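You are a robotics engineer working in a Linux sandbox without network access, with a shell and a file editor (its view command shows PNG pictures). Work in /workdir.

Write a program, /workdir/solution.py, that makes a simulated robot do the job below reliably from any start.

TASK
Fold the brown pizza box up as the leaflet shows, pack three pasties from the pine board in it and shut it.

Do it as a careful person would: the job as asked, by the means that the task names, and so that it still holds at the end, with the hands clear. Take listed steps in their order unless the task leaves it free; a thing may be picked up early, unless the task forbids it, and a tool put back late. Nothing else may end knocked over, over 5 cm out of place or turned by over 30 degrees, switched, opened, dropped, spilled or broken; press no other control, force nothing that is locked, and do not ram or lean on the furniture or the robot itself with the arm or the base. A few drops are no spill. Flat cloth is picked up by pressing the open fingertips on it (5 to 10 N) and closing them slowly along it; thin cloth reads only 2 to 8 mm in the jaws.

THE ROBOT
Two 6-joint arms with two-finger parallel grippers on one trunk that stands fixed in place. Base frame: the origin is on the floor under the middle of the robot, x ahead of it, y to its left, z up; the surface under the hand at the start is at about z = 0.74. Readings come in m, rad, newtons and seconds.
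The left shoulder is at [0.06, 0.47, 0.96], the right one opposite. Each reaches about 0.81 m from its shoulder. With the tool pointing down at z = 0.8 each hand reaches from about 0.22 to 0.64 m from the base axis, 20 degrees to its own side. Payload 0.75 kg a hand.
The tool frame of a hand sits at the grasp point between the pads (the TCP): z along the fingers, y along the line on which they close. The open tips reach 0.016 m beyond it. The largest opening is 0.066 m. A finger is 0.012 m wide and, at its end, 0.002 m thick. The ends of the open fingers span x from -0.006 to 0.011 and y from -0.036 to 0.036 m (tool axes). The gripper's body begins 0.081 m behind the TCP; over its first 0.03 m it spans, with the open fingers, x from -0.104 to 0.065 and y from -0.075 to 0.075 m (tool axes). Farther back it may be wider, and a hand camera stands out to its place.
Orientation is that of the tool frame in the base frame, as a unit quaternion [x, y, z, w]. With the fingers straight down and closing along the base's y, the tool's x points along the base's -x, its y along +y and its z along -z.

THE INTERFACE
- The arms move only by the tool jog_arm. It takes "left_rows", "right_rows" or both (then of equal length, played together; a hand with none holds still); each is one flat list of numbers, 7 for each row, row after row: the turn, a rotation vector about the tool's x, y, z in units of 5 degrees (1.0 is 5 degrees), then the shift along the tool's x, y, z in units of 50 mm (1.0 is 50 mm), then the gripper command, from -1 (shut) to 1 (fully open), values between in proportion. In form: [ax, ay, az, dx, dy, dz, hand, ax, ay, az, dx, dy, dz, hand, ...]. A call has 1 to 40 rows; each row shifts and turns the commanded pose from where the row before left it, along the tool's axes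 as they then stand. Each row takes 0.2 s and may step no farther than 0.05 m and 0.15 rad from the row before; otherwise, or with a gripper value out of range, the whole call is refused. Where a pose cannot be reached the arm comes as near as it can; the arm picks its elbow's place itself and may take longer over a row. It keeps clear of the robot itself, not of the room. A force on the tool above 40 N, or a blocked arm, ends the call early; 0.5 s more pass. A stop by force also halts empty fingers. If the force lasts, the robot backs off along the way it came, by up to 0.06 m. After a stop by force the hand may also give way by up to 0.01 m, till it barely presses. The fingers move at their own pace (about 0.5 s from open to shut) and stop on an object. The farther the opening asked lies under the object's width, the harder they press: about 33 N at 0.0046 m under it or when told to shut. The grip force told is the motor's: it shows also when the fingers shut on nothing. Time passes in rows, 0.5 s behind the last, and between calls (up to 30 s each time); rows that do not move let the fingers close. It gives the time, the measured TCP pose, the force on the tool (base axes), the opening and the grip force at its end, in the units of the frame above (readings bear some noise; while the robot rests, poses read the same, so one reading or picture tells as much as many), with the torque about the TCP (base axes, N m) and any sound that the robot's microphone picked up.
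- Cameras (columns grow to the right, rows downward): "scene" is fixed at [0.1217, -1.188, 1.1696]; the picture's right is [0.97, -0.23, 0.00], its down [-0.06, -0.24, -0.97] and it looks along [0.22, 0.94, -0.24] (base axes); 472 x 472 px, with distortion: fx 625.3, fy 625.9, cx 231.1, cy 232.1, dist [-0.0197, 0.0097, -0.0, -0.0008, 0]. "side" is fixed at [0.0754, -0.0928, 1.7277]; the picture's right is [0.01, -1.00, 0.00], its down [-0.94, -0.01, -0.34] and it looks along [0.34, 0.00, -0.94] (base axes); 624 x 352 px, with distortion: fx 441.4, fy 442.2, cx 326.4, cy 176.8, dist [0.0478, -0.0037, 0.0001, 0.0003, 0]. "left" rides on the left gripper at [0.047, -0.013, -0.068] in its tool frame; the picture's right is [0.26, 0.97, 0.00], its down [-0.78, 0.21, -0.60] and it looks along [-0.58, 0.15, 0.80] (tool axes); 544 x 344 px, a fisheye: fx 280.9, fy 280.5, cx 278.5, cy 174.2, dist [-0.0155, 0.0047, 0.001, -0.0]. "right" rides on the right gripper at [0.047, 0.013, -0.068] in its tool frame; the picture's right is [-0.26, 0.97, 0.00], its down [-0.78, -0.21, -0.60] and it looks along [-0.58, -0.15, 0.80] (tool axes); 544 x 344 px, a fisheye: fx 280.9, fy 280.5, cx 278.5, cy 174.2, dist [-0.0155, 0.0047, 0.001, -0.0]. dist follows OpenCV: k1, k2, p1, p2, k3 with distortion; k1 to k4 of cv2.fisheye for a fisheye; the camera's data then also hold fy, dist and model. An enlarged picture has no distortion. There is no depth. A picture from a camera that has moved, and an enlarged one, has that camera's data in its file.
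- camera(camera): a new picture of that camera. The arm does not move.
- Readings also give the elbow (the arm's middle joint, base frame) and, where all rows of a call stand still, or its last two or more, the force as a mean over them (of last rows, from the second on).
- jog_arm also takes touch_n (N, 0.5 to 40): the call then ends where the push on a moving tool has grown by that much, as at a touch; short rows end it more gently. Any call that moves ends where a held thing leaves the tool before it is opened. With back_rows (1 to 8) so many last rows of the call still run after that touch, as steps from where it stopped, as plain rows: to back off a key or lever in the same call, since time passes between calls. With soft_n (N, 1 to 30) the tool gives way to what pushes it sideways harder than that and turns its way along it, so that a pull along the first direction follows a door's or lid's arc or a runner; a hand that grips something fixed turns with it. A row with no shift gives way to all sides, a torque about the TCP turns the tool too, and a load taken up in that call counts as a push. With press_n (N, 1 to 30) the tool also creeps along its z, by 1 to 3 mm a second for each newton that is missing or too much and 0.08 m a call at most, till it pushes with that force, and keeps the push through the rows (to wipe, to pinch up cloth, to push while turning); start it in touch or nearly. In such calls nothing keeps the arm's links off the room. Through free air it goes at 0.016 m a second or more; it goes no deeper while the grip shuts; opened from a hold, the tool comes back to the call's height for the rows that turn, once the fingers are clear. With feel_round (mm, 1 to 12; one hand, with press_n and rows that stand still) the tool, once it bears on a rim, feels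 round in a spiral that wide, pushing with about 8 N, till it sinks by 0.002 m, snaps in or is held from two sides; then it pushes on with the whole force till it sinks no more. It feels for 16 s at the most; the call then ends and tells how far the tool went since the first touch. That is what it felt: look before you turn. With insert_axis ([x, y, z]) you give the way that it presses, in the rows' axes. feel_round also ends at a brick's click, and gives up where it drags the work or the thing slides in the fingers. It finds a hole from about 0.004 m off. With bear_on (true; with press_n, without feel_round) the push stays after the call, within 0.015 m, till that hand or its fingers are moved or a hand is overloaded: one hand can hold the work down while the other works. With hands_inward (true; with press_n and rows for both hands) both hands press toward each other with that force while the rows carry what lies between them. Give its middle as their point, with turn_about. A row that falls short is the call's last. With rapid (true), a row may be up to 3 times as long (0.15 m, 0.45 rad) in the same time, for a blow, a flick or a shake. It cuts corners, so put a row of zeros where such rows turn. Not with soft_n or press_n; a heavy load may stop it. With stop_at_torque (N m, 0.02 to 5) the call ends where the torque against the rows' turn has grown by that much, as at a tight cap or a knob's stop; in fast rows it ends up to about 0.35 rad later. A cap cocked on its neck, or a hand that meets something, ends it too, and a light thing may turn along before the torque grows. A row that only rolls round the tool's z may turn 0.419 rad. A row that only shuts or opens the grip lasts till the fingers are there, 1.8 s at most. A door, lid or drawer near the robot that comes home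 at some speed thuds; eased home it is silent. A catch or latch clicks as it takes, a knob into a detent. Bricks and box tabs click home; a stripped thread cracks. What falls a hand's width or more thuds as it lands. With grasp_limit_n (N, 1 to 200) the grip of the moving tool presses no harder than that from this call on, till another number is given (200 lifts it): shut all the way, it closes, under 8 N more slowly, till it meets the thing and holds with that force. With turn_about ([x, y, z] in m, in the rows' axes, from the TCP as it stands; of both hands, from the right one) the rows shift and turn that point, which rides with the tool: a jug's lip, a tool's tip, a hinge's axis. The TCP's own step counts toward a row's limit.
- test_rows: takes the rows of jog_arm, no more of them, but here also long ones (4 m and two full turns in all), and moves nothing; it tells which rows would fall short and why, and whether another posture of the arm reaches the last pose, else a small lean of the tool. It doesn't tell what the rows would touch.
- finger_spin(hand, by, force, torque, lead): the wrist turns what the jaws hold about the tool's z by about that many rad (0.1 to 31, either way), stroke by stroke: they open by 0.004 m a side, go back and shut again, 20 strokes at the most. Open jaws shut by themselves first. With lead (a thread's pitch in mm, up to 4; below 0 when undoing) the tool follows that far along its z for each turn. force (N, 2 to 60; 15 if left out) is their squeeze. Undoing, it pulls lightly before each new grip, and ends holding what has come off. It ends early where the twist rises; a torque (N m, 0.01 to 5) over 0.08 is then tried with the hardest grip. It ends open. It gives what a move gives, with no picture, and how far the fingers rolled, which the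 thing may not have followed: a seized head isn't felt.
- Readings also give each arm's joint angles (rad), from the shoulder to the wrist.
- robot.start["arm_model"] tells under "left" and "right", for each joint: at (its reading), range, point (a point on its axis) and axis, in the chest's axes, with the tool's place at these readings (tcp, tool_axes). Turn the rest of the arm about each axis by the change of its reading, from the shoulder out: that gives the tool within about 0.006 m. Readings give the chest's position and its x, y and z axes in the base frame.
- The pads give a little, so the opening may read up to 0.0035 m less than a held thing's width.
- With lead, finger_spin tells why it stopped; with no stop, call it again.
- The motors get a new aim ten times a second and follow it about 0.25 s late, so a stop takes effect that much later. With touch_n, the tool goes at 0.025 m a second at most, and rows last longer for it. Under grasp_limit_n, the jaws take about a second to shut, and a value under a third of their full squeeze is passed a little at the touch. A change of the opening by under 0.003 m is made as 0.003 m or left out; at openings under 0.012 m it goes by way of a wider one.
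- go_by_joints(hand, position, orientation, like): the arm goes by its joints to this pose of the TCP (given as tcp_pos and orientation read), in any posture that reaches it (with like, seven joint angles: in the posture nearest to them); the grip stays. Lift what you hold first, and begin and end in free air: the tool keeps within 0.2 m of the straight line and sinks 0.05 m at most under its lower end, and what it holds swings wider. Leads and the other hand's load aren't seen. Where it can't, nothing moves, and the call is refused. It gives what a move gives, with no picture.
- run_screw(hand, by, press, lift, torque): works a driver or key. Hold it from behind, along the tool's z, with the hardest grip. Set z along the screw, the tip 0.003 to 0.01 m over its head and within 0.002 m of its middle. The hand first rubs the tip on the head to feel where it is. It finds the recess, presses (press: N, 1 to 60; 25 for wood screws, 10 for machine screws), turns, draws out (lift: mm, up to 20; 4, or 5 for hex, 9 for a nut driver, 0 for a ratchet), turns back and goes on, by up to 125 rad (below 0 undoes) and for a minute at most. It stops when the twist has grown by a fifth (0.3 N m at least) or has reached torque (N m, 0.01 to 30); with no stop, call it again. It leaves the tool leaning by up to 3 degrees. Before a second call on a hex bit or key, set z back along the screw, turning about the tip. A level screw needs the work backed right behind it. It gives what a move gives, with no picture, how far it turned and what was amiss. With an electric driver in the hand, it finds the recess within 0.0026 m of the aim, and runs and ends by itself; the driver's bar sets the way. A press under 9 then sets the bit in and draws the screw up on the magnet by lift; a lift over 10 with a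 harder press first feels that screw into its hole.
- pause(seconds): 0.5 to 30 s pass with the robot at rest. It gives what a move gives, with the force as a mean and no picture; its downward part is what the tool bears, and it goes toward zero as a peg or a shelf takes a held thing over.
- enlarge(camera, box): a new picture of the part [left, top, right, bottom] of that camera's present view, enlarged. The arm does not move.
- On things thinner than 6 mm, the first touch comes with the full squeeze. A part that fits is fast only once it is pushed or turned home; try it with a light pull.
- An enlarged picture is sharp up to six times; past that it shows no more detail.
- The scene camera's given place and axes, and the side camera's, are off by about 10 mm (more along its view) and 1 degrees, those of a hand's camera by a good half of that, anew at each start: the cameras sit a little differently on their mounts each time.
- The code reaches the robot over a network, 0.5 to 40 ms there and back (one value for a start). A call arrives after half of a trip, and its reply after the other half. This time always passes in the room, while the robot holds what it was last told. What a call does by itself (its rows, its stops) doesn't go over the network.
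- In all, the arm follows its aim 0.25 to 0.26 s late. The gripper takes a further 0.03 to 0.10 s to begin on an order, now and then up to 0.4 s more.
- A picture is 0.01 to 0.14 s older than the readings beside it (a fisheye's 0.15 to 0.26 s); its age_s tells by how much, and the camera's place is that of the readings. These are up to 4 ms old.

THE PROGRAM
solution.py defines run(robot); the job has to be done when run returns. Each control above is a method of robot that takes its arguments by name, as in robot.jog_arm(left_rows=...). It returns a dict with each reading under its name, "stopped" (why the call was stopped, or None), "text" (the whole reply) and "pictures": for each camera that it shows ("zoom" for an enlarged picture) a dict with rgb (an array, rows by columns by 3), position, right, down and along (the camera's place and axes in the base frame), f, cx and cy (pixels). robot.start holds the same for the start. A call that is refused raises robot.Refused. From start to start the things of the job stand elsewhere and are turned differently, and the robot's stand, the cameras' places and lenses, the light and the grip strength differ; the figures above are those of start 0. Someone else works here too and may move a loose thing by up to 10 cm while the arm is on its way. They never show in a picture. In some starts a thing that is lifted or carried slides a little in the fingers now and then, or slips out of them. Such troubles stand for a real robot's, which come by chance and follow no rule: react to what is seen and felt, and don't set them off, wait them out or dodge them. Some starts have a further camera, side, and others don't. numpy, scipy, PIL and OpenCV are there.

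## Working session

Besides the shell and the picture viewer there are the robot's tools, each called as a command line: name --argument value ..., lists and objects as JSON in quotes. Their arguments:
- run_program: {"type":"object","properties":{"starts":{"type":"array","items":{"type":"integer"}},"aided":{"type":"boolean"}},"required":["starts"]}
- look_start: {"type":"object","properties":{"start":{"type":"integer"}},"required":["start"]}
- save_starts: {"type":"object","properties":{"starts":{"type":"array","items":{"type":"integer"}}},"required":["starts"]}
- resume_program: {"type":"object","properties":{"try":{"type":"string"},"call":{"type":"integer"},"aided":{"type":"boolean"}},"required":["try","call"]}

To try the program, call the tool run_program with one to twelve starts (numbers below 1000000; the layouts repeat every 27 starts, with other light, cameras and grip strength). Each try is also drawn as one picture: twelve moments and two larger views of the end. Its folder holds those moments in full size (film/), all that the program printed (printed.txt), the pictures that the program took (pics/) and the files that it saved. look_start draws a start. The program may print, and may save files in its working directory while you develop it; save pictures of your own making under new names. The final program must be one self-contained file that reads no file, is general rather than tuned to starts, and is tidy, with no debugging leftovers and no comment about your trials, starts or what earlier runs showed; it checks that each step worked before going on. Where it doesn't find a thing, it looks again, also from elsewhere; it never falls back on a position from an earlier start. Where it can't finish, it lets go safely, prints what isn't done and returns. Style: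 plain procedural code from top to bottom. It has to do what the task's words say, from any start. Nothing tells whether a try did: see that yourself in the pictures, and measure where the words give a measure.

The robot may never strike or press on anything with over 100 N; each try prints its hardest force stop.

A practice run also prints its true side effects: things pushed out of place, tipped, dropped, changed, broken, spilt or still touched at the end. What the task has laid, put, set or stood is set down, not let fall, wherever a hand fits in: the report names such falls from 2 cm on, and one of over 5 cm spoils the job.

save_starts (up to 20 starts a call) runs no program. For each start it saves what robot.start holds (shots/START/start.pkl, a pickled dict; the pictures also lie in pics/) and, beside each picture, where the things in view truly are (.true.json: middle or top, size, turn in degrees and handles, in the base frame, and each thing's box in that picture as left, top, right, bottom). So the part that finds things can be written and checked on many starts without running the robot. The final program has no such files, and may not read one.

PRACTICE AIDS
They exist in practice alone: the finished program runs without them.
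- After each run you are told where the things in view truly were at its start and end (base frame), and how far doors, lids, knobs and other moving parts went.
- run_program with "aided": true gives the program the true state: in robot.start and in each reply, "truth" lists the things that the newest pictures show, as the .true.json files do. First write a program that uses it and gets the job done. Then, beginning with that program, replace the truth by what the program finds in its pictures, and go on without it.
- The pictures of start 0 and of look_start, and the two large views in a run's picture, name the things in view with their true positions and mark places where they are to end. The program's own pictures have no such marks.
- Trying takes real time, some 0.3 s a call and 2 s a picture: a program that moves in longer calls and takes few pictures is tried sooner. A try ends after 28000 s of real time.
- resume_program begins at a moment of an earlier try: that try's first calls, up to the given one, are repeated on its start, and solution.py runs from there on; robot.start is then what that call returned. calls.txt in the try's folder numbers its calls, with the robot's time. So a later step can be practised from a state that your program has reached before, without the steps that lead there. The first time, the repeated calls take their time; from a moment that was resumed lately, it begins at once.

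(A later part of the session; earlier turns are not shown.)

```bash
cd /workdir; cat src/c_sight.py src/d_start.py
```

```text
# ---------------------------------------------------------------- seeing

# Outline of a fingertip in the hand's picture (tool x, distance from the pad, tool z), for the finger on the
# camera's side and for the other one.
FINGERTIPS = np.array([[[-11.6, 2.3, -9], [-2.7, 0, 16.4], [7.7, 0, 16.4], [12.4, 12.1, -9]],
                       [[-11.1, 2.2, -9], [-2.7, 0, 15.6], [7.7, 0, 15.6], [12.3, 11.9, -9]]])


def snapshot(hand):
    """A picture of a hand's camera, with the joints' readings and the camera's nominal mount."""
    picture = dict(NOW['robot'].camera(camera=hand)['pictures'][hand])
    p, r = read_pose(hand)
    axes = squared_up(np.array([picture['right'], picture['down'], picture['along']]).T)
    place = 1000 * np.array(picture['position'])
    if 'mount' not in ARM[hand]:
        ARM[hand]['mount'] = (r.T @ axes, r.T @ (place - p))
    mount_axes, mount_place = ARM[hand]['mount']
    r = axes @ mount_axes.T
    picture.update(hand=hand, q=inverse(hand, place - r @ mount_place, r, read_joints(hand))[0], width=opening(hand))
    image = cv2.GaussianBlur(picture['rgb'].astype(np.float32), (0, 0), 0.7) + 4
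    red, green, blue = np.moveaxis(image, -1, 0)
    colour = np.dstack([np.log(red / green), np.log(green / blue), np.log(green)])
    if 'table' not in ARM[hand]:
        ARM[hand]['table'] = np.median(colour[(colour[..., 0] < -0.08) & (colour[..., 1] > -0.04) & (green > 70)], 0)
    warm, yellow, light = np.moveaxis(colour - ARM[hand]['table'], -1, 0)
    picture['table'] = ramp(-warm, -0.14, -0.08) * ramp(yellow, -0.16, -0.1) * ramp(light, -1.1, -0.9)
    picture['card'] = ramp(warm, 0.13, 0.19) * ramp(-warm, -0.6, -0.52) * ramp(yellow, -0.05, 0.01) * ramp(light, -1.05, -0.85)
    picture['pasty'] = ramp(yellow, 0.34, 0.4) * ramp(warm, 0.3, 0.4) * ramp(-warm, -0.85, -0.75) * ramp(light, -1.2, -1)
    picture['warmth'] = red - np.exp(ARM[hand]['table'][0]) * green
    picture['grey'] = image.mean(2)
    return picture


def ramp(value, low, high):
    return np.clip((value - low) / (high - low), 0, 1)


def sample(image, pixels):
    return ndimage.map_coordinates(image, [pixels[..., 1], pixels[..., 0]], order=1)


def mount(hand, x):
    axes, place = ARM[hand]['mount']
    errors = x[SLOT[hand]:]
    return from_rotvec(errors[12:15]) @ axes, place + errors[9:12]


def viewpoint(picture, x):
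    """The camera's axes and place, and how its shift and turn depend on the estimate."""
    hand = picture['hand']
    p, r, jacobian = true_pose(hand, picture['q'], x)
    axes, place = mount(hand, x)
    slope, i = np.zeros((6, len(x))), SLOT[hand]
    slope[:, i:i + 6] = jacobian
    slope[:3, i:i + 6] += np.cross(jacobian[3:].T, r @ place).T
    slope[:3, i + 6:i + 9], slope[:3, i + 9:i + 12], slope[3:, i + 12:i + 15] = np.eye(3), r, r
    slope[:, SPARE:] = np.eye(6)
    return (from_rotvec(x[SPARE + 3:]) @ r @ axes, p + r @ place + x[SPARE:SPARE + 3]), slope


def project(picture, view, points):
    local = (points - view[1]) @ view[0]
    radius = np.hypot(local[..., 0], local[..., 1])
    angle = np.arctan2(radius, local[..., 2])
    bent = angle * np.polyval([*picture['dist'][3::-1], 1], np.minimum(angle, 1.5) ** 2)
    return local[..., :2] * (bent / np.maximum(radius, 1e-6))[..., None] * [picture['f'], picture['fy']] \
        + [picture['cx'], picture['cy']]


def normals_of(picture, view, points, directions):
    """Unit normals of edges in the picture."""
    d = project(picture, view, points + 0.1 * directions) - project(picture, view, points)
    return np.c_[d[:, 1], -d[:, 0]] / np.maximum(np.linalg.norm(d, axis=1), 1e-9)[:, None]


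def pull(picture, view, points, normals):
    """How many pixels each point moves along its normal for a mm along x, y and z."""
    pixels = project(picture, view, points)
    return np.stack([((project(picture, view, points + 0.1 * e) - pixels) * normals).sum(1) * 10 for e in np.eye(3)], 1)


def peak(values):
    """Place of each row's largest value, to a fraction of a step."""
    i, j = np.arange(len(values)), np.clip(np.argmax(values, 1), 1, values.shape[1] - 2)
    before, here, after = values[i, j - 1], values[i, j], values[i, j + 1]
    return j + np.clip(0.5 * (before - after) / np.minimum(before - 2 * here + after, -1e-3), -1, 1), here


def improve(x, errors, slope, scale):
    """One robust step of the estimate toward zero errors; gives the new estimate and its covariance."""
    weights = 1 / (1 + (errors / scale) ** 2) / (2 * scale) ** 2
    gain = np.eye(len(x)) + EST['P'] @ slope.T @ (slope * weights[:, None])
    covariance = np.linalg.solve(gain, EST['P'])
    return EST['x'] + covariance @ slope.T @ (weights * (slope @ (x - EST['x']) - errors)), (covariance + covariance.T) / 2


def fit_mount(picture):
    """Finds where the camera sits on its hand from the fingertips in its picture."""
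    hand = picture['hand']
    points, directions, middles = [], [], []
    for outline, side in zip(FINGERTIPS, (-SIDE[hand], SIDE[hand])):
        corners = (outline + [0, picture['width'] / 2, 0]) * [1, side, 1]
        for a, b in zip(corners, corners[1:]):
            for t in np.linspace(0.12, 0.88, 8):
                points.append(a + t * (b - a))
                directions.append((b - a) / np.linalg.norm(b - a))
                middles.append(corners.mean(0))
    points, x, i = np.array(points), EST['x'].copy(), SLOT[hand] + 9
    view = mount(hand, x)
    normals = normals_of(picture, view, points, np.array(directions))
    outward = project(picture, view, points) - project(picture, view, np.array(middles))
    normals *= np.sign((outward * normals).sum(1))[:, None]
    shifts = np.mgrid[-18:19, -18:19, -18:19].reshape(3, -1).T
    pixels, light = project(picture, view, points[::2] - shifts[:, None]), np.log(picture['grey'] + 16)
    contrast = sample(light, pixels + 2.5 * normals[::2]) - sample(light, pixels - 2.5 * normals[::2])
    score = np.minimum(contrast, 0.5).mean(1)
    if score.max() < 0.3:
        return False
    x[i:i + 3] += shifts[np.argmax(score)]
    for reach in (5, 4, 3, 2, 2):
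        view = mount(hand, x)
        steps = np.arange(-reach - 0.5, reach + 0.6, 0.5)
        line = sample(picture['grey'], project(picture, view, points)[:, None] + steps[:, None] * normals[:, None])
        where, rise = peak(line[:, 2:] - line[:, :-2])
        g, slope = pull(picture, view, points, normals), np.zeros((len(points), len(x)))
        slope[:, i:i + 6] = -np.c_[g, np.cross(points - view[1], g)]
        x, covariance = improve(x, (reach - where / 2)[rise > 6], slope[rise > 6], reach / 4)
    EST.update(x=x, P=covariance)
    return True


def shadow(picture, view, frames):
    """The pixels that the box should cover."""
    mask = np.zeros(picture['grey'].shape, np.uint8)
    for z in (0, CARD):
        pixels = project(picture, view, placed(frames, RING_POINTS + [0, 0, z], RING_OWNERS))
        for i in range(len(NAMES)):
            cv2.fillPoly(mask, [np.round(pixels[RING_OWNERS == i] * 8).astype(np.int32)], 1, shift=3)
    return cv2.morphologyEx(mask, cv2.MORPH_CLOSE, np.ones((3, 3), np.uint8)).astype(np.float32)


def silhouette(picture, view, frames):
    """Points of the blank that should stand against the table, with their panels, pixels and outward normals."""
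    mask = shadow(picture, view, frames)
    faces = [EDGE_POINTS + [0, 0, z] for z in (0, CARD)]
    low, high = [placed(frames, face, EDGE_OWNERS) for face in faces]
    normals = normals_of(picture, view, high, placed(frames, faces[1] + EDGE_DIRECTIONS, EDGE_OWNERS) - high)
    a, b = project(picture, view, low), project(picture, view, high)
    half = np.abs(((a - b) * normals).sum(1))[:, None] / 2
    covered = [np.max([sample(mask, (a + b) / 2 + s * normals * (half + d)) for d in (2, 4)], 0) for s in (1, -1)]
    normals *= np.where(covered[0] < covered[1], 1, -1)[:, None]
    upper = (((b - a) * normals).sum(1) > 0)[:, None]
    pixels = np.where(upper, b, a)
    keep = (np.min(covered, 0) < 0.1) & (pixels > 5).all(1) & (pixels < np.array(mask.shape[::-1]) - 6).all(1)
    return np.where(upper, faces[1], faces[0])[keep], EDGE_OWNERS[keep], pixels[keep], normals[keep]


def card_edges(picture, pixels, normals, reach):
    """How far along each normal the card gives way to the table, and whether it does."""
    steps = np.arange(-reach - 4, reach + 5)
    lines = pixels[:, None] + steps[:, None] * normals[:, None]
    card, table, warmth = [sample(picture[k], lines) for k in ('card', 'table', 'warmth')]
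    inside = card[:, 1:-7] + np.maximum(card[:, :-8], card[:, 2:-6])
    plausible = np.minimum(inside, table[:, 6:-2] + table[:, 7:-1]) > 1.2
    drop = warmth[:, 3:-5] - warmth[:, 5:-3]
    where, strength = peak(plausible * drop * np.exp(-0.5 * (steps[4:-4] / reach) ** 2))
    return where - reach, strength > 2.5


def box_slope(picture, x, frames, points, owners, normals):
    """How the edges' pixels move with the estimate."""
    view, camera = viewpoint(picture, x)
    g = pull(picture, view, points, normals)
    slope = -np.c_[g, np.cross(points - view[1], g)] @ camera
    slope[:, SLOT['x']], slope[:, SLOT['y']] = g[:, 0], g[:, 1]
    slope[:, SLOT['yaw']] = np.radians(np.cross(points - frames['bottom'][1], g)[:, 2])
    for i, name in enumerate(NAMES):
        rows = owners == i
        while name != 'bottom':
            parent, point, axis, _ = PANELS[name]
            r, t = frames[parent]
            arms = points[rows] - r @ [*point, CARD / 2] - t
            slope[rows, SLOT[name]] = np.radians(np.cross(arms, g[rows]) @ r @ [*axis, 0])
            name = parent
    return slope


def fit_box(picture, x, reaches):
    """Fits the estimate to the card's outline; gives it, its covariance and how many edges agree and disagree."""
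    for reach in reaches:
        view, frames = viewpoint(picture, x)[0], panel_frames(x)
        flat, owners, pixels, normals = silhouette(picture, view, frames)
        offsets, found = card_edges(picture, pixels, normals, reach)
        goals = (pixels + offsets[:, None] * normals)[found]
        for _ in range(3):
            frames = panel_frames(x)
            points = placed(frames, flat[found], owners[found])
            errors = ((project(picture, viewpoint(picture, x)[0], points) - goals) * normals[found]).sum(1)
            slope = box_slope(picture, x, frames, points, owners[found], normals[found])
            x, covariance = improve(x, errors, slope, max(0.7, reach / 5))
    wrong = (sample(picture['table'], pixels - 4 * normals) > 0.7) | (sample(picture['card'], pixels + 4 * normals) > 0.7)
    return x, covariance, int((np.abs(errors) < 1.5).sum()), int(wrong.sum())


def guesses(picture, flat_panels, around, yaws):
    """The likeliest place of the box within around mm of where it was thought to be, from a view onto the table."""
    x, cell = EST['x'].copy(), 4
    half = int((around + 420) / cell)
    grid = np.mgrid[-half:half + 1, -half:half + 1].T * cell + x[[SLOT['x'], SLOT['y']]]
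    pixels = project(picture, viewpoint(picture, x)[0], np.dstack([grid, np.full(grid.shape[:2], TABLE + CARD)]))
    seen = sample(picture['card'] - picture['table'], pixels).astype(np.float32)
    best = []
    for yaw in yaws:
        inside, size = np.zeros((2, 211, 211), np.uint8), 105
        for i, name in enumerate(NAMES):
            corners = np.array(PANELS[name][3]) @ rz(yaw)[:2, :2].T / cell + size
            cv2.fillPoly(inside[int(name in flat_panels)], [np.round(corners * 8).astype(np.int32)], 1, shift=3)
        rim = cv2.dilate(inside[1], np.ones((11, 11), np.uint8)) > cv2.dilate(inside[0], np.ones((15, 15), np.uint8))
        pattern = np.where(inside[1] > 0, 0.5, -1.0 * rim).astype(np.float32)
        _, score, _, (i, j) = cv2.minMaxLoc(cv2.matchTemplate(seen, pattern, cv2.TM_CCORR))
        best.append((score, *grid[j + size, i + size], yaw))
    x[SLOT['x']:SLOT['x'] + 3] = max(best)[1:]
    return x


def look(hand, search=None, picture=None):
    """Updates the estimate from a new picture of one hand's camera; tells whether the box was recognised."""
    picture = picture or snapshot(hand)
    if not ARM[hand].get('mounted'):
        ARM[hand]['mounted'] = fit_mount(picture)
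    i, before = SLOT[hand], dict(EST)
    EST.update(x=EST['x'].copy(), P=EST['P'].copy())
    EST['P'][i:i + 9, i:i + 9] += np.diag(np.r_[np.radians([0.03, 0.03, 0.03, 0.1, 0.1, 0.1]), [0.3] * 3] ** 2)
    EST['x'][SPARE:], EST['P'][SPARE:], EST['P'][:, SPARE:] = 0, 0, 0
    EST['P'][SPARE:, SPARE:] = np.diag(np.r_[[0.5] * 3, np.radians([0.12] * 3)] ** 2)
    if search:
        around, yaws = search
        x = guesses(picture, [n for n in NAMES if n == 'bottom' or abs(known(n)) < 20], around, yaws)
        for name, spread in (('x', 30), ('y', 30), ('yaw', 8)):
            expect(name, x[SLOT[name]], spread)
    x, covariance, agree, disagree = fit_box(picture, EST['x'], (40, 30, 20, 12, 8, 5, 3, 3))
    NOW['seen'] = (picture, agree, disagree)
    recognised = agree >= 40 and disagree < 0.5 * agree
    EST.update(dict(x=x, P=covariance) if recognised else before)
    return recognised


# ---------------------------------------------------------------- finding and placing the blank

def mirror_pose(hand, x, y, z, r, width=OPEN):
    """A waypoint in the room, y being counted toward the hand's own side."""
    return at(np.array([x, SIDE[hand] * y, z]), r, width, frame=ROOM)


def survey():
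    """Looks at the blank from several postures, which also tells how the arms differ from their readings."""
    move(**{h: [mirror_pose(h, 330, 160, 230, lengthwise(h, 0, 10))] for h in HANDS}, wait=2, trim=True)
    expect('x', 400)
    expect('y', 0)
    if not any(look(hand, search=(220, range(-60, 61, 4))) for hand in HANDS):
        raise Trouble('the blank was not found')
    look('right')
    for x, y, z, tilt, lean in ((400, 200, 170, 0, 0), (350, 170, 110, -30, 10), (430, 170, 100, 25, 20), (390, 170, 70, 0, 10)):
        move(**{h: [mirror_pose(h, x, y, z, across(h, tilt, lean))] for h in HANDS}, wait=2, trim=True)
        for hand in HANDS:
            look(hand)


def together(*waypoints):
    """Turns a list of {hand: waypoint} into each hand's list of waypoints."""
    return {hand: [w[hand] for w in waypoints] for hand in waypoints[0]}


def loosen(shift=10, yaw=4):
    """The box has been handled, so it may have moved."""
    for name, spread in (('x', shift), ('y', shift), ('yaw', yaw)):
        expect(name, spread=spread)


def slide_blank(x, y):
    """Slides the blank under two fingertips, stroke by stroke, till it lies square to the robot at x, y."""
    spots = {'left': np.array([0, 230, 0]), 'right': np.array([0, -60, 0])}

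    def tips(z, frame, push=0, drag=0, rows=1):
        return {h: dict(at(spot + [0, 0, z], across(h), 0, frame=frame, rows=rows), F=push * (drag * ways[h] - [0, 0, 1]))
                for h, spot in spots.items()}

    for _ in range(8):
        here = np.array([known('x'), known('y'), known('yaw')])
        step = [x, y, 0] - here
        if np.hypot(*step[:2]) < 8 and abs(step[2]) < 2.5:
            return
        step *= min(1.25, 100 / (np.hypot(*step[:2]) + 4 * abs(step[2])))
        start, end = [(rz(p[2]), np.array([*p[:2], TABLE])) for p in (here, here + step)]
        ways = {h: end[0] @ spot + end[1] - start[0] @ spot - start[1] for h, spot in spots.items()}
        ways = {h: way / max(np.linalg.norm(way), 10) for h, way in ways.items()}
        move(**together(tips(70, start), tips(20, start)), wait=1, trim=True)
        move(**together(tips(3, start), tips(3, start, 8, rows=2), tips(3, start, 8, 0.6), tips(3, end, 8, 0.6)), speed=8, spin=2, wait=1)
        move(**together(tips(3, end), tips(25, end)), speed=15)
        move(**{h: [mirror_pose(h, x, 170 + SIDE[h] * y, 130, across(h, 0, 5))] for h in HANDS}, wait=2, trim=True)
        for name, value, spread in zip(('x', 'y', 'yaw'), here + 0.75 * step, (20, 20, 8)):
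            expect(name, value, spread)
        look('right', search=(120, known('yaw') + np.arange(-24, 25, 4)))
        look('left')
    raise Trouble('the blank does not slide')
```

```bash
cd /workdir; cat src/e_walls.py src/f_front.py
```

```text
# ---------------------------------------------------------------- the side walls and their ears

def other(hand):
    return 'left' if hand == 'right' else 'right'


def wall_name(s):
    return 'far' if s > 0 else 'near'


def ear_name(s, end):
    return wall_name(s) + (' back ear' if end > 0 else ' front ear')


def lookout(hand):
    """Where a hand looks at the box from; a raised lid calls for higher places."""
    x, y = known('x'), SIDE[hand] * known('y')
    if known('back') < 15:
        return mirror_pose(hand, x - 35, y + 170, 130, across(hand, 0, 5))
    if hand == 'right':
        return mirror_pose(hand, x - 15, y + 10, 200, across(hand, 0, 15))
    return mirror_pose(hand, x - 40, y + 300, 300, lengthwise(hand, 0, 20))


def inspect(*outcomes, shift=6, yaw=3, spread=10):
    """Looks at the box with both hands and keeps the outcome (crease -> angle) that fits the pictures best."""
    move(**{h: [lookout(h)] for h in HANDS}, wait=2, trim=True)
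    loosen(shift, yaw)
    pictures, before = [snapshot(hand) for hand in HANDS], dict(EST)
    for search in (None, (140, known('yaw') + np.arange(-32, 33, 4))):
        fits = []
        for outcome in outcomes or [{}]:
            EST.update(x=before['x'].copy(), P=before['P'].copy())
            for name, angle in outcome.items():
                expect(name, angle, spread)
            score = 0
            for picture in pictures:
                score += look(picture['hand'], None if score else search, picture) * (NOW['seen'][1] - 2 * NOW['seen'][2] + 1000)
            fits.append((score, dict(EST)))
        score, best = max(fits, key=lambda fit: fit[0])
        if score > 2000:
            EST.update(best)
            return
    EST.update(before)
    raise Trouble('the box was not recognised')


def prise_wall(s, hand):
    """Pinches a flat side wall between its edge and the bottom and rolls the hand, so that the wall stays raised.

    The other hand lifts the edge first, which lets this hand take it well up on the pad.
    """
    helper, push = other(hand), 15 + 3 * s
    leans = {hand: 16 - 4 * s, helper: 25 + 5 * s}

    def pinch(h, z, roll, width, force=0, grip=None, u=81, rows=1):
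        waypoint = at(np.array([s * u, SIDE[h] * 72, z + 5 * sind(leans[h]) + roll / 12]), across(h, -s * roll, leans[h]),
                      width, -s * SIDE[h], (0, 0, -force), rows)
        return dict(waypoint, w=grip or width)

    move(**{h: [pinch(h, 70, -2.5, 64), pinch(h, 15, -2.5, 64)] for h in HANDS}, wait=1, trim=True)
    move(**{h: [pinch(h, 2, -2.5, 64), pinch(h, 2, -2.5, 64, push if h == helper else 6, rows=2)] for h in HANDS}, speed=10)
    move(**{helper: [pinch(helper, 2, -2.5, 59, push, 44)]}, wait=4, grasp_limit_n=10)
    move(**{helper: [pinch(helper, 2, 6.5, 59, push, 44)], hand: [pinch(hand, 2, 0, 64, 6), pinch(hand, 2, 0, 64, push)]}, spin=2.5)
    move(**{hand: [pinch(hand, 2, 0, 57, push, 42)]}, wait=4, grasp_limit_n=13)
    eased = opening(helper) + 3
    move(**{helper: [pinch(helper, 2, 6.5, 59, 12, eased)]}, wait=1)
    u = 81
    for roll in (12, 26, 40):
        move(**{hand: [pinch(hand, 2, roll, opening(hand), push - 3, 42, u)]}, spin=3, wait=8 * (roll == 40))
        u = np.clip(s * tip(hand, -s * SIDE[hand])[0], 81, 88)
    width = opening(hand)
    move(**{hand: [pinch(hand, 2, 40, width, u=u), pinch(hand, 20, 40, width, u=u), pinch(hand, 60, 0, OPEN)]}, speed=10)
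    move(**{helper: [pinch(helper, 2, 6.5, 59, 0, eased), pinch(helper, 20, 6.5, 59, 0, eased), pinch(helper, 60, 0, OPEN)],
            hand: [pinch(hand, 60, 0, OPEN)]}, grasp_limit_n=200)


def sweep_wall(s, hand, force):
    """Hooks a fingertip under a raised side wall and holds the wall folded far over, for it springs back."""
    helper, lean, tilt = other(hand), 21.5 + 6.5 * s, 15.5 - 2.5 * s

    def hook(u, z, push=(0, 0, 0), rows=1):
        return at(np.array([s * u, SIDE[hand] * 85, z + 5 * sind(lean)]), across(hand, s * tilt, lean), OPEN, s * SIDE[hand], push, rows)

    def hold(z, down=0, outward=0):
        return at(np.array([-s * 10, SIDE[helper] * 15, z + 2.5]), across(helper, 0, 30), 0, 0, (s * outward, 0, -down))

    def fold(angle, radius, gap, inward, up, rows=1):
        u, z = 91.5 + radius * cosd(angle) + gap * sind(angle), 1.5 + radius * sind(angle) - gap * cosd(angle)
        return {hand: hook(u, z, (-s * inward, 0, up), rows), helper: hold(2, 18, 0.6 * inward)}

    move(**{helper: [hold(90), hold(15)], hand: [hook(150, 70), hook(150, 15)]}, wait=1, trim=True)
    move(**{helper: [hold(2), dict(hold(2, 18), rows=2)], hand: [hook(148, 3), hook(136, 3)]}, speed=8)
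    arc = ((20, 43, 10, 4, 1), (30, 42, 9, 6, 3), (45, 39, 6, 6, 4), (60, 35, 3, 6, 3), (80, 32, 2, 6, 1),
           (100, 32, 2, 7, -1), (120, 33, 2, 7, -4), (135, 35, 2, 6, -6), (143, 36, 2, 5, -force, 2))
    move(**together(*[fold(*step) for step in arc]), speed=5, wait=40)
    sh('held', hand, s * SIDE[hand], wall_name(s), ear_name(s, -1))
    spring = {angle: np.clip((angle - 90) * 0.08, 0, 6) for angle in range(145, 60, -20)}
    move(**together(*[fold(a, 32, 2, push * sind(a), push * cosd(a)) for a, push in spring.items()]), speed=10)
    move(**{hand: [hook(115, 45), hook(115, 90)]})
    move(**{helper: [hold(2), hold(90)]})


def raise_wall(s):
    """Folds a side wall up, with the blank at the distance from the robot at which the hands can do so."""
    name, hand, force = wall_name(s), 'left' if s > 0 else 'right', 9
    for _ in range(6):
        if known(name) > 82:
            return
        slide_blank(417 - 22 * s, 20)
        if known(name) < 14:
            prise_wall(s, hand)
            inspect({name: 25}, {name: 0})
        else:
            sweep_wall(s, hand, force)
            inspect({name: 85, ear_name(s, -1): -10, ear_name(s, 1): -10}, {name: known(name)})
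            force = min(force + 4, 18)
        angles(); print('   est', round(known(name), 1))
    raise Trouble(f'the {name} side wall does not stay up')


def on_wall(hand, s, z=24, width=0, force=(0, 0, 0), pitch=0, rows=1):
    """A waypoint for the hand that holds the box by a side wall, leaving room for the other hand."""
    return at(np.array([s * 92, SIDE[hand] * 55, z]), across(hand, s, 22 + pitch), width, 0, force, rows)


def hold_wall(hand, s, force=12):
    """Takes hold of a side wall from above and presses the box onto the table with it."""
    move(**{hand: [on_wall(hand, s, width=44), on_wall(hand, s, rows=3)]}, speed=12, wait=2)
    if not 1 < opening(hand) < 5:
        raise Trouble(f'the {wall_name(s)} side wall is not in the jaws')
    move(**{hand: [on_wall(hand, s, force=(0, 0, -force), rows=2)]})


def release_wall(hand, s):
    move(**{hand: [on_wall(hand, s), on_wall(hand, s, width=30, rows=3), on_wall(hand, s, 90, 30)]}, speed=15)


def sweep_ear(s, end):
    """Leads an ear round its crease with one finger and squeezes it toward its wall, which the other hand holds."""
    hand = 'left' if end > 0 else 'right'
    helper, r = other(hand), across(hand, 0, 28)

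    def finger(angle, z=22, radius=37, force=0):
        u = 93 - radius * sind(angle)
        return at(np.array([s * u, end * (93.2 + radius * cosd(angle)), z]), r, np.clip(113 - u, 20, OPEN),
                  -s * SIDE[hand], force * np.array([-s * cosd(angle), -end * sind(angle), 0]))

    def squeeze(width, u):
        return at(np.array([s * u, end * 63, 22]), r, width)

    start = min(known(ear_name(s, end)), 0) - 35
    move(**{hand: [finger(start, 85, 48), finger(start, 65, 48)], helper: [on_wall(helper, s, z, 44) for z in (90, 65)]}, wait=1, trim=True)
    hold_wall(helper, s)
    move(**{hand: [finger(start, 22, 48)]}, speed=12)
    move(**{hand: [finger(angle, force=1.5) for angle in range(-40, 141, 20)] + [squeeze(36, 88), squeeze(22, 87)]}, speed=7, wait=1)
    sh('sq', hand, 0, ear_name(s, end), wall_name(s))
    move(**{hand: [squeeze(50, 83), finger(120), finger(100), finger(80), finger(60), finger(60, 85)]}, speed=12)
    release_wall(helper, s)


def fold_ear(s, end):
    name = ear_name(s, end)
    for _ in range(3):
        slide_blank(400, 20)
        sweep_ear(s, end)
        inspect({name: 82}, {name: known(name)}, spread=4)
        angles(); print('   est', round(known(name), 1))
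        if known(name) > 65:
            return
    raise Trouble(f'the {name} does not stay folded')


# ---------------------------------------------------------------- the front wall

def front_finger(finger, v, z, lean, width, push=(0, 0)):
    """Both hands' waypoints: a right fingertip (-1 outer, 1 inner) at work, the left hand holding the box against it."""
    return {'right': at(np.array([-35, v, z]), lengthwise('right', 0, lean), width, finger, (0, *push)),
            'left': on_wall('left', -1, force=(0, -0.6 * push[0], -14))}


def lift_front():
    """Tips the box by its near wall, slips a finger under the front edge and sweeps the front wall up."""
    def hook(v, z, push=(0, 0)):
        return front_finger(-1, v, z, 35, OPEN, push)

    move(left=[on_wall('left', -1, z, 44) for z in (90, 65)], right=[hook(-214, z)['right'] for z in (90, 45)], wait=1, trim=True)
    hold_wall('left', -1, 0)
    move(left=[on_wall('left', -1, 34, pitch=6)], right=[hook(-214, 5)['right']], speed=8, spin=2, wait=1)
    move(right=[hook(-182, 5)['right']], speed=8)
    move(left=[on_wall('left', -1), on_wall('left', -1, force=(0, 0, -14), rows=2)], speed=4, spin=2)
    move(**together(hook(-160, 7, (2, 0)), hook(-138, 12, (2, 0)), hook(-125, 25, (3, 2)), hook(-112, 36, (4, 1)),
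                    hook(-103, 38, (4, 0))), speed=6, wait=12)
    sh('up', 'right', -1, *FR)
    move(**together(hook(-125, 30), hook(-160, 35), hook(-200, 45), hook(-235, 60)), speed=12)


def roll_front():
    """Rolls the inner wall over the ears with one finger, the other one behind the front wall, and pinches it home.

    The tabs have to ride over the bottom, so the pinching hand rolls to drag the inner wall up, then down again.
    """
    def pinch(z, width, lean, grip=None, rows=1):
        waypoint = at(np.array([-35, -98, z]), lengthwise('right', 0, lean), width, -1, rows=rows)
        return dict(waypoint, w=width if grip is None else grip)

    move(**together(front_finger(1, -200, 54, 25, 24), front_finger(1, -160, 54, 25, 24)), speed=15)
    path = ((-130, 62, 25, 30, (2, 0)), (-115, 72, 25, 40, (2, 0)), (-100, 78, 27, 50, (2, 0)), (-80, 73, 30, 54, (3, -2)),
            (-72, 64, 30, 52, (2, -3)), (-62, 55, 27, 44, (2, -4)), (-61, 42, 20, 42, (1, -4)), (-65, 31, 10, 36, (0, -3)),
            (-70, 24, 2, 30, (0, -1)))
    move(**together(*[front_finger(1, *step) for step in path]), speed=6, spin=3)
    sh('rolled', 'right', 1, *FR, 'near front ear', 'far front ear', 'near', 'far')
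    move(right=[pinch(22, 33, -5), pinch(14, 27, -5), pinch(7, 25, -5)], speed=4, wait=1)
    move(right=[pinch(7, 22, -5, 0)], wait=6)
    for lean in (1, 5, 9):
        sh('pinch', 'right', 1, *FR)
        if opening('right') < 11:
            break
        move(right=[pinch(7, opening('right'), lean, 0)], spin=2, wait=3)
    move(right=[pinch(7, 9, -2, 0)], spin=2, wait=2)
    move(right=[pinch(1, 9, -3, 0)], speed=3, wait=10)
    sh('down', 'right', 1, *FR)
    move(right=[pinch(10, 9, -2, 0), dict(pinch(10, 9, -2), w=36, rows=3), dict(pinch(90, 9, 0), w=36)], speed=15)


def press_rim():
    """Presses on top of the front wall, which clicks the tabs into their slots."""
    def finger(z, force=0, rows=1):
        return at(np.array([0, -90, z]), across('right', 0, 0), 0, 0, (0, 0, -force), rows)

    move(right=[finger(90), finger(62)], wait=1, trim=True)
    move(right=[finger(52), finger(51, 18, 5)], speed=5, wait=2)
    move(right=[finger(52), finger(90)])


def fold_front():
    locked, sprung = dict(front=90, rim=90, inner=90), dict(front=52, rim=56, inner=50)
    for _ in range(4):
        slide_blank(400, 20)
        if known('front') < 25:
            lift_front()
        else:
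            move(left=[on_wall('left', -1, z, 44) for z in (90, 65)], right=[front_finger(1, -200, 90, 25, 24)['right']], wait=1, trim=True)
            hold_wall('left', -1)
        roll_front()
        release_wall('left', -1)
        inspect(locked, sprung, dict(front=48, rim=2, inner=2), dict(front=0, rim=0, inner=0), spread=4)
        angles()
        if known('front') > 80:
            press_rim()
            inspect(locked, sprung, spread=1)
            if known('front') > 80 and NOW['clicks'] > 0:
                return
    raise Trouble('the front wall does not lock')
```

```bash
cd /workdir; cat src/g_lid.py src/i_pack.py src/k_shut.py; cat dev/h.py dev/w.py solution.py
```

```text
# ---------------------------------------------------------------- the lid, its wings and its flap

def raise_lid():
    """Tips the box by its near wall, slips a finger under the flap and leads the lid up till the back wall stands."""
    def hook(v, z, lean=35):
        return at(np.array([0, v, z]), lengthwise('left', 0, lean), OPEN, 1)

    def behind(angle):
        return hook(96.5 + 222 * cosd(angle), 222 * sind(angle), min(35, 90 - angle))

    move(right=[on_wall('right', -1, z, 44) for z in (90, 65)], left=[hook(388, z) for z in (110, 60)], wait=1, trim=True)
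    hold_wall('right', -1, 0)
    move(right=[on_wall('right', -1, 36, pitch=8)], left=[hook(388, 5)], speed=8, spin=2, wait=1)
    sh('tip', 'left', 1, *LD); pic('scene')
    move(left=[hook(350, 5)], speed=8)
    move(right=[on_wall('right', -1), on_wall('right', -1, force=(0, 0, -14), rows=2)], speed=4, spin=2)
    sh('down', 'left', 1, *LD)
    for a in (10, 30, 50, 70, 85, 97):
        move(left=[behind(a)], speed=15); sh(a, 'left', 1, *LD, 'near back ear', 'far back ear')
    move(left=[behind(97)], wait=40); sh(a, 'left', 1, *LD, 'near back ear', 'far back ear')
    move(left=[behind(angle) for angle in (85, 70, 55, 45)], speed=15); sh(a, 'left', 1, *LD)
    move(left=[hook(330, 235)], speed=15); sh(a, 'left', 1, *LD)
    release_wall('right', -1)


def wing_name(s):
    return wall_name(s) + ' wing'


def on_panel(name, angles, point, width, finger=0, r=np.eye(3), force=(0, 0, 0), rows=1):
    """A waypoint for the left hand, pointing down the lid, at a panel's point as it stands at these crease angles."""
    x = EST['x'].copy()
    for crease, angle in angles.items():
        x[SLOT[crease]] = angle
    return at(np.array(point, float), r @ lengthwise('left', 0, 90), width, finger, force, rows, panel_frames(x)[name])


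def on_bottom(z, force=0, sideways=0, rows=1):
    """A waypoint for the right hand that presses the box onto the table."""
    return at(np.array([0, 40, z]), lengthwise('right', 0, 25), 0, 0, (sideways, 0, -force), rows)


def roll_wing(s):
    """Pinches a wing at its upper end and rolls the hand about the crease."""
    name, start = wing_name(s), known(wing_name(s))

    def pinch(angle, width, back_off=0, rows=1):
        point = [s * (113 + back_off * sind(15)), 288 + back_off * cosd(15), 1.5]
        return on_panel(name, {name: angle, 'back': known('back') + (angle - start) / 10}, point, width, r=rz(-s * 15), rows=rows)

    move(left=[pinch(start, OPEN, 110), pinch(start, OPEN, 60)], right=[on_bottom(110), on_bottom(20)], wait=1, trim=True)
    move(left=[pinch(start, OPEN)], right=[on_bottom(2), on_bottom(2, 15, rows=2)], speed=12)
    move(left=[pinch(start, 0, rows=3)], wait=2)
    sh('pinch', 'left', 0, name, *LD)
    if not 1 < opening('left') < 6:
        raise Trouble(f'the {name} is not in the jaws')
    for a in (45, 90, 110, 125, 140):
        move(left=[pinch(b, 0) for b in (a - 15, a)], speed=8, wait=1); sh(a, 'left', 0, name, *LD)
    pic('scene')
    move(left=[pinch(140, 0)], wait=25); sh(a, 'left', 0, name, *LD)
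    move(left=[pinch(a, 0) for a in (120, 100, 85)] + [pinch(85, 30, rows=3), pinch(85, 30, 110)], speed=15)
    move(right=[on_bottom(2), on_bottom(110)])


def squeeze_wing(s):
    """Slides the jaws over the lid's edge from the side, which lays the wing over, and squeezes it onto the lid."""
    name = wing_name(s)

    def fork(u, width, behind, v=290, push=0, press=22, rows=1):
        return {'left': on_panel('lid', {}, [s * u, v, -behind], width, 1, force=(-s * push, 0, 0), rows=rows),
                'right': on_bottom(2, press, s * push)}

    move(left=[fork(128, 38, 9, v)['left'] for v in (400, 350)], right=[on_bottom(110), on_bottom(20)], wait=1, trim=True)
    move(left=[fork(128, 38, 9)['left']], right=[on_bottom(2), on_bottom(2, 22, rows=2)], speed=12)
    for step in (fork(108, 38, 9, push=1), fork(95, 38, 7, push=4), fork(82, 35, 4, push=4), fork(70, 28, 1, push=3), fork(64, 20, 0, push=2), fork(64, 0, 0, rows=3)):
        move(**together(step), speed=5); sh('fork', 'left', 1, name, *LD)
    pic('scene')
    move(**together(fork(64, 40, 5, rows=3), fork(95, OPEN, 9), fork(110, OPEN, 9, 400)), speed=15)
    move(right=[on_bottom(2), on_bottom(110)])


def fold_flap():
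    """Pinches the flap and turns the hand about its crease."""
    start = known('flap')

    def pinch(angle, width, back_off=0, rows=1):
        return on_panel('flap', {'flap': angle}, [0, 346 + back_off, 1.5], width, rows=rows)

    move(left=[pinch(start, OPEN, 80), pinch(start, OPEN, 40)], right=[on_bottom(110), on_bottom(20)], wait=1, trim=True)
    move(left=[pinch(start, OPEN)], right=[on_bottom(2), on_bottom(2, 15, rows=2)], speed=12)
    move(left=[pinch(start, 0, rows=3)], wait=2)
    if not 1 < opening('left') < 6:
        raise Trouble('the flap is not in the jaws')
    move(left=[pinch(angle, 0) for angle in np.linspace(start, 118, 7)], speed=8, wait=12)
    sh('flap', 'left', 0, *LD)
    move(left=[pinch(angle, 0) for angle in (100, 80, 65)] + [pinch(65, 30, rows=3), pinch(65, 30, 70)], speed=15)
    move(right=[on_bottom(2), on_bottom(110)])
# ---------------------------------------------------------------- the pasties

def pasties_in(picture, z):
    """The pasties that a picture shows, taken to lie z over the table; each with its place, yaw, size and outline."""
    cell, corner = 1.5, np.array([190, -520])
    grid = np.mgrid[0:300, 0:480].transpose(1, 2, 0) * cell + corner
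    pixels = project(picture, viewpoint(picture, EST['x'])[0], np.dstack([grid, np.full(grid.shape[:2], TABLE + z + 9)]))
    mask = ndimage.binary_fill_holes(ndimage.binary_opening(sample(picture['pasty'], pixels) > 0.5, iterations=2))
    labels, count = ndimage.label(mask)
    table, found = sample(picture['table'], pixels), []
    for label in range(1, count + 1):
        blob = labels == label
        points = grid[blob]
        if len(points) * cell ** 2 < 700:
            continue
        axes = np.linalg.eigh(np.cov(points.T))[1][:, ::-1]
        low, high = (points @ axes).min(0), (points @ axes).max(0)
        around = ndimage.binary_dilation(blob, iterations=6) & ~ndimage.binary_dilation(blob, iterations=3)
        found.append(dict(place=axes @ (low + high) / 2, yaw=np.degrees(np.arctan2(axes[1, 0], axes[0, 0])) % 180,
                          size=high - low + cell, points=points, on_table=table[around].mean() > 0.6))
    return found
# ---------------------------------------------------------------- shutting the box

def behind_lid(angle, s, gap, lean, width, push=0, forward=0):
    """A waypoint for the left hand: its front finger on the lid, s from the hinge, the other one behind the box."""
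    point = np.array([0, 96.5, 1.5]) + rx(min(angle, 89)) @ [0, 48.3, 0] + rx(angle) @ [0, s, -1.5 - gap]
    return at(point, lengthwise('left', 0, lean), width, -1, rx(angle) @ [0, 0, push] - [0, forward, 0])


def before_box(v, z, lean=45, force=(0, 0), rows=1):
    """A waypoint for the right hand's shut fingers at the front of the box."""
    return at(np.array([0, v, z]), lengthwise('right', 0, lean), 0, 0, (0, *force), rows)


def lead_lid():
    """Leads the lid round till its wings are inside the side walls; the right hand keeps the box from sliding."""
    start = known('back')
    move(left=[behind_lid(start, 260, 20, 50, 4), behind_lid(start, 215, 30, 62, 4)], right=[before_box(-140, 110), before_box(-115, 25)], wait=1, trim=True)
    move(left=[behind_lid(start, 160, 30, 65, 4)], right=[before_box(-100, 25)], speed=15)
    path = ((50, 160, 8, 62, 4), (70, 150, 2, 55, 20), (85, 100, 0, 45, 50, 0.5), (100, 55, 0, 50, OPEN, 1), (115, 50, 0, 55, OPEN, 1),
            (128, 48, 0, 57, OPEN, 1), (140, 50, 0, 49, OPEN, 1), (155, 56, 0, 34, OPEN, 0.5))
    move(left=[behind_lid(*step) for step in path], right=[before_box(-100, 25, force=(f, 0)) for f in (0, 0, 0.5, 1.5, 1.5, 1, 1, 0.5)], speed=10, spin=4)


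def tuck_flap():
    """Pushes the flap under the lid with the right hand's fingertips and takes the lid down till the flap is in."""
    def poke(lid, flap, gap=0, push=0):
        x = EST['x'].copy()
        x[[SLOT['lid'], SLOT['flap']]] = lid, flap
        (r, t), (axes, origin) = panel_frames(x)['flap'], box_frame()
        _, v, z = axes.T @ (r @ [0, 348, -gap - 2] + t - origin)
        return {'right': before_box(v, z, 35, (push, -0.2 * push)), 'left': behind_lid(max(155, 85 + lid), 56, 0, 34, OPEN, 0.5, push)}

    W = (*LD, 'near wing', 'far wing')
    move(right=[before_box(-150, 40), at(np.array([-20, -130, 170]), across('right', 0, 10), OPEN)], wait=2, trim=True)
    expect('back', 89, 1.5)
    expect('lid', 62, 6)
    loosen(4, 1)
    print(look('right'), NOW['seen'][1:], known('back'), known('lid'), known('flap')); angles()
    lid, flap = known('lid'), known('flap')
    move(right=[poke(lid, flap, 60)['right'], poke(lid, flap, 20)['right']], wait=1, trim=True)
    for step in ((lid, flap), (lid + 2, 85, 0, 2), (68, 100, 0, 3), (72, 110, 0, 4), (77, 110, 0, 4), (84, 103, 0, 4)):
        move(**together(poke(*step)), speed=5); pic('scene'); sh('tuck', 'right', 0, *W)
    move(right=[before_box(-100, 75, 35), before_box(-75, 90, 10)], left=[behind_lid(175, 56, 0, 20, 60, 3)], speed=10); pic('scene'); sh('off', 'right', 0, *W)
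    move(right=[before_box(-70, 53, 10), before_box(-70, 51, 10, (0, -10), 3)], speed=8, wait=2); pic('scene'); sh('press', 'right', 0, *W)
    move(right=[before_box(-70, 53, 10), before_box(-70, 130, 10)], left=[behind_lid(178, 50, 5, 20, OPEN), behind_lid(178, 30, 90, 20, OPEN)])
# development harness: loads the parts of the program, counts calls, keeps checkpoints and prints the truth
import glob, pickle, copy, os, time, traceback
for _f in sorted(glob.glob('/workdir/src/[a-y]_*.py')): exec(compile(open(_f).read(),_f,'exec'))
np.set_printoptions(linewidth=200,suppress=True,precision=1)
TN={'left side':'near','right side':'far','front wall':'front','wall top':'rim','inner wall':'inner','back wall':'back','lid':'lid','lid flap':'flap',
    'left front ear':'near front ear','right front ear':'far front ear','left back ear':'near back ear','right back ear':'far back ear','left wing':'near wing','right wing':'far wing','left lid wing':'near wing','right lid wing':'far wing'}
DEV={'n':0,'truth':{},'marks':{},'pics':[],'log':[]}
class Proxy:
    def __init__(s,r): s.r=r; s.start=r.start; s.Refused=r.Refused
    def __getattr__(s,k):
        def f(**kw):
            r=getattr(s.r,k)(**kw); DEV['n']+=1; note(r)
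            if k=='camera' and kw['camera'] in HANDS: DEV['pics'].append(dict(n=DEV['n'],hand=kw['camera'],pic=r['pictures'][kw['camera']],reading=slim(NOW['reading']),EST=copy.deepcopy(EST),truth=copy.deepcopy(DEV['truth'])))
            if k=='jog_arm':
                extra=[l for l in r['text'].split('\n') if not l.startswith(('left_','right_','chest','time_s','left joints allow','right joints allow','stops so far'))]
                if extra: print('  !!',DEV['n'],' | '.join(extra)[:200])
                DEV['log'].append(dict(n=DEV['n'],r=slim(r),truth=copy.deepcopy(DEV['truth'])))
            return r
        return f
def slim(r): return {k:v for k,v in r.items() if k not in ('pictures','truth','text')}
def note(r):
    T=DEV['truth']; P=[]
    for t in r.get('truth') or []:
        n=t['name']
        if n=='brown pizza box': T['box']=t
        elif n.startswith('brown pizza box ') and 'now' in t: T[TN.get(n[16:],n[16:])]=t['now']
        elif n=='pasty': P.append(t)
        elif not n.startswith('brown'): T[n]=t
    if P: T['pasties']=P
def mark(name):
    DEV['marks'][name]=copy.deepcopy(dict(n=DEV['n'],ARM=ARM,AIM=AIM,EST=EST,NOW={k:(slim(v) if k=='reading' else v) for k,v in NOW.items() if k not in('robot','seen')},truth=DEV['truth']))
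    print(f"[{name}: call {DEV['n']}, {NOW['reading']['time_s']:.0f} s]")
def save():
    pickle.dump(DEV['marks'],open('marks.pkl','wb')); pickle.dump(dict(pics=DEV['pics'],log=DEV['log'],ARM=ARM),open('log.pkl','wb'))
def init(robot,run=None,name=None):
    R=Proxy(robot); note(robot.start)
    if run is None: return begin(R)
    M=pickle.load(open(glob.glob(f'/workdir/runs/{run}*/marks.pkl')[0],'rb')); m=M[name]; DEV['marks']={k:v for k,v in M.items() if v['n']<=m['n']}
    ARM.update(m['ARM']); AIM.update(m['AIM']); EST.update(m['EST']); NOW.update(clicks=0); NOW.update(m['NOW'],robot=R); DEV['n']=m['n']; DEV['truth']=dict(m['truth'],**DEV['truth'])
def pic(c='side'): return NOW['robot'].camera(camera=c)['pictures'][c]
def tb():
    t=DEV['truth'].get('box'); return '?' if not t else f"box {t['centre'][0]*1e3:.0f},{t['centre'][1]*1e3:.0f},{t['yaw']:.0f}"+(f" tilt{t['tilt']} z{t['centre'][2]*1e3-741:.0f}" if t['tilt'] else '')
def eb(): return f"est {known('x'):.1f},{known('y'):.1f},{known('yaw'):.1f}"
def sh(tag,hand=None,finger=0,*parts):
    o=f"{DEV['n']} {tag}"
    if hand: o+=f" {tip(hand,finger).round(1).tolist()} F{np.array(NOW['reading'][hand+'_force']).round().astype(int).tolist()} w{opening(hand):.0f}"
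    print(o,*[f"{DEV['truth'].get(p,'?')}" for p in parts],tb())
def angles(): print('   true',' '.join(f"{''.join(w[0] for w in n.split()) if ' ' in n else n}={DEV['truth'].get(n,'?')}" for n in NAMES[1:] if abs(DEV['truth'].get(n,0))>2),tb(),eb())
def guarded(f):
    def run(robot):
        try: f(robot)
        except Exception: print(traceback.format_exc()[-700:]); mark('error')
        save()
    return run
FR=('front','rim','inner')
LD=('back','lid','flap')
exec(open('/workdir/dev/h.py').read()); exec(open('/workdir/dev/w.py').read())
@guarded
def run(robot):
    init(robot,'053','flap')
    lead_lid(); pic('scene'); angles(); mark('half')
    tuck_flap(); NOW['robot'].pause(seconds=10); pic('scene'); pic('left'); pic('right'); angles(); mark('shut')
```

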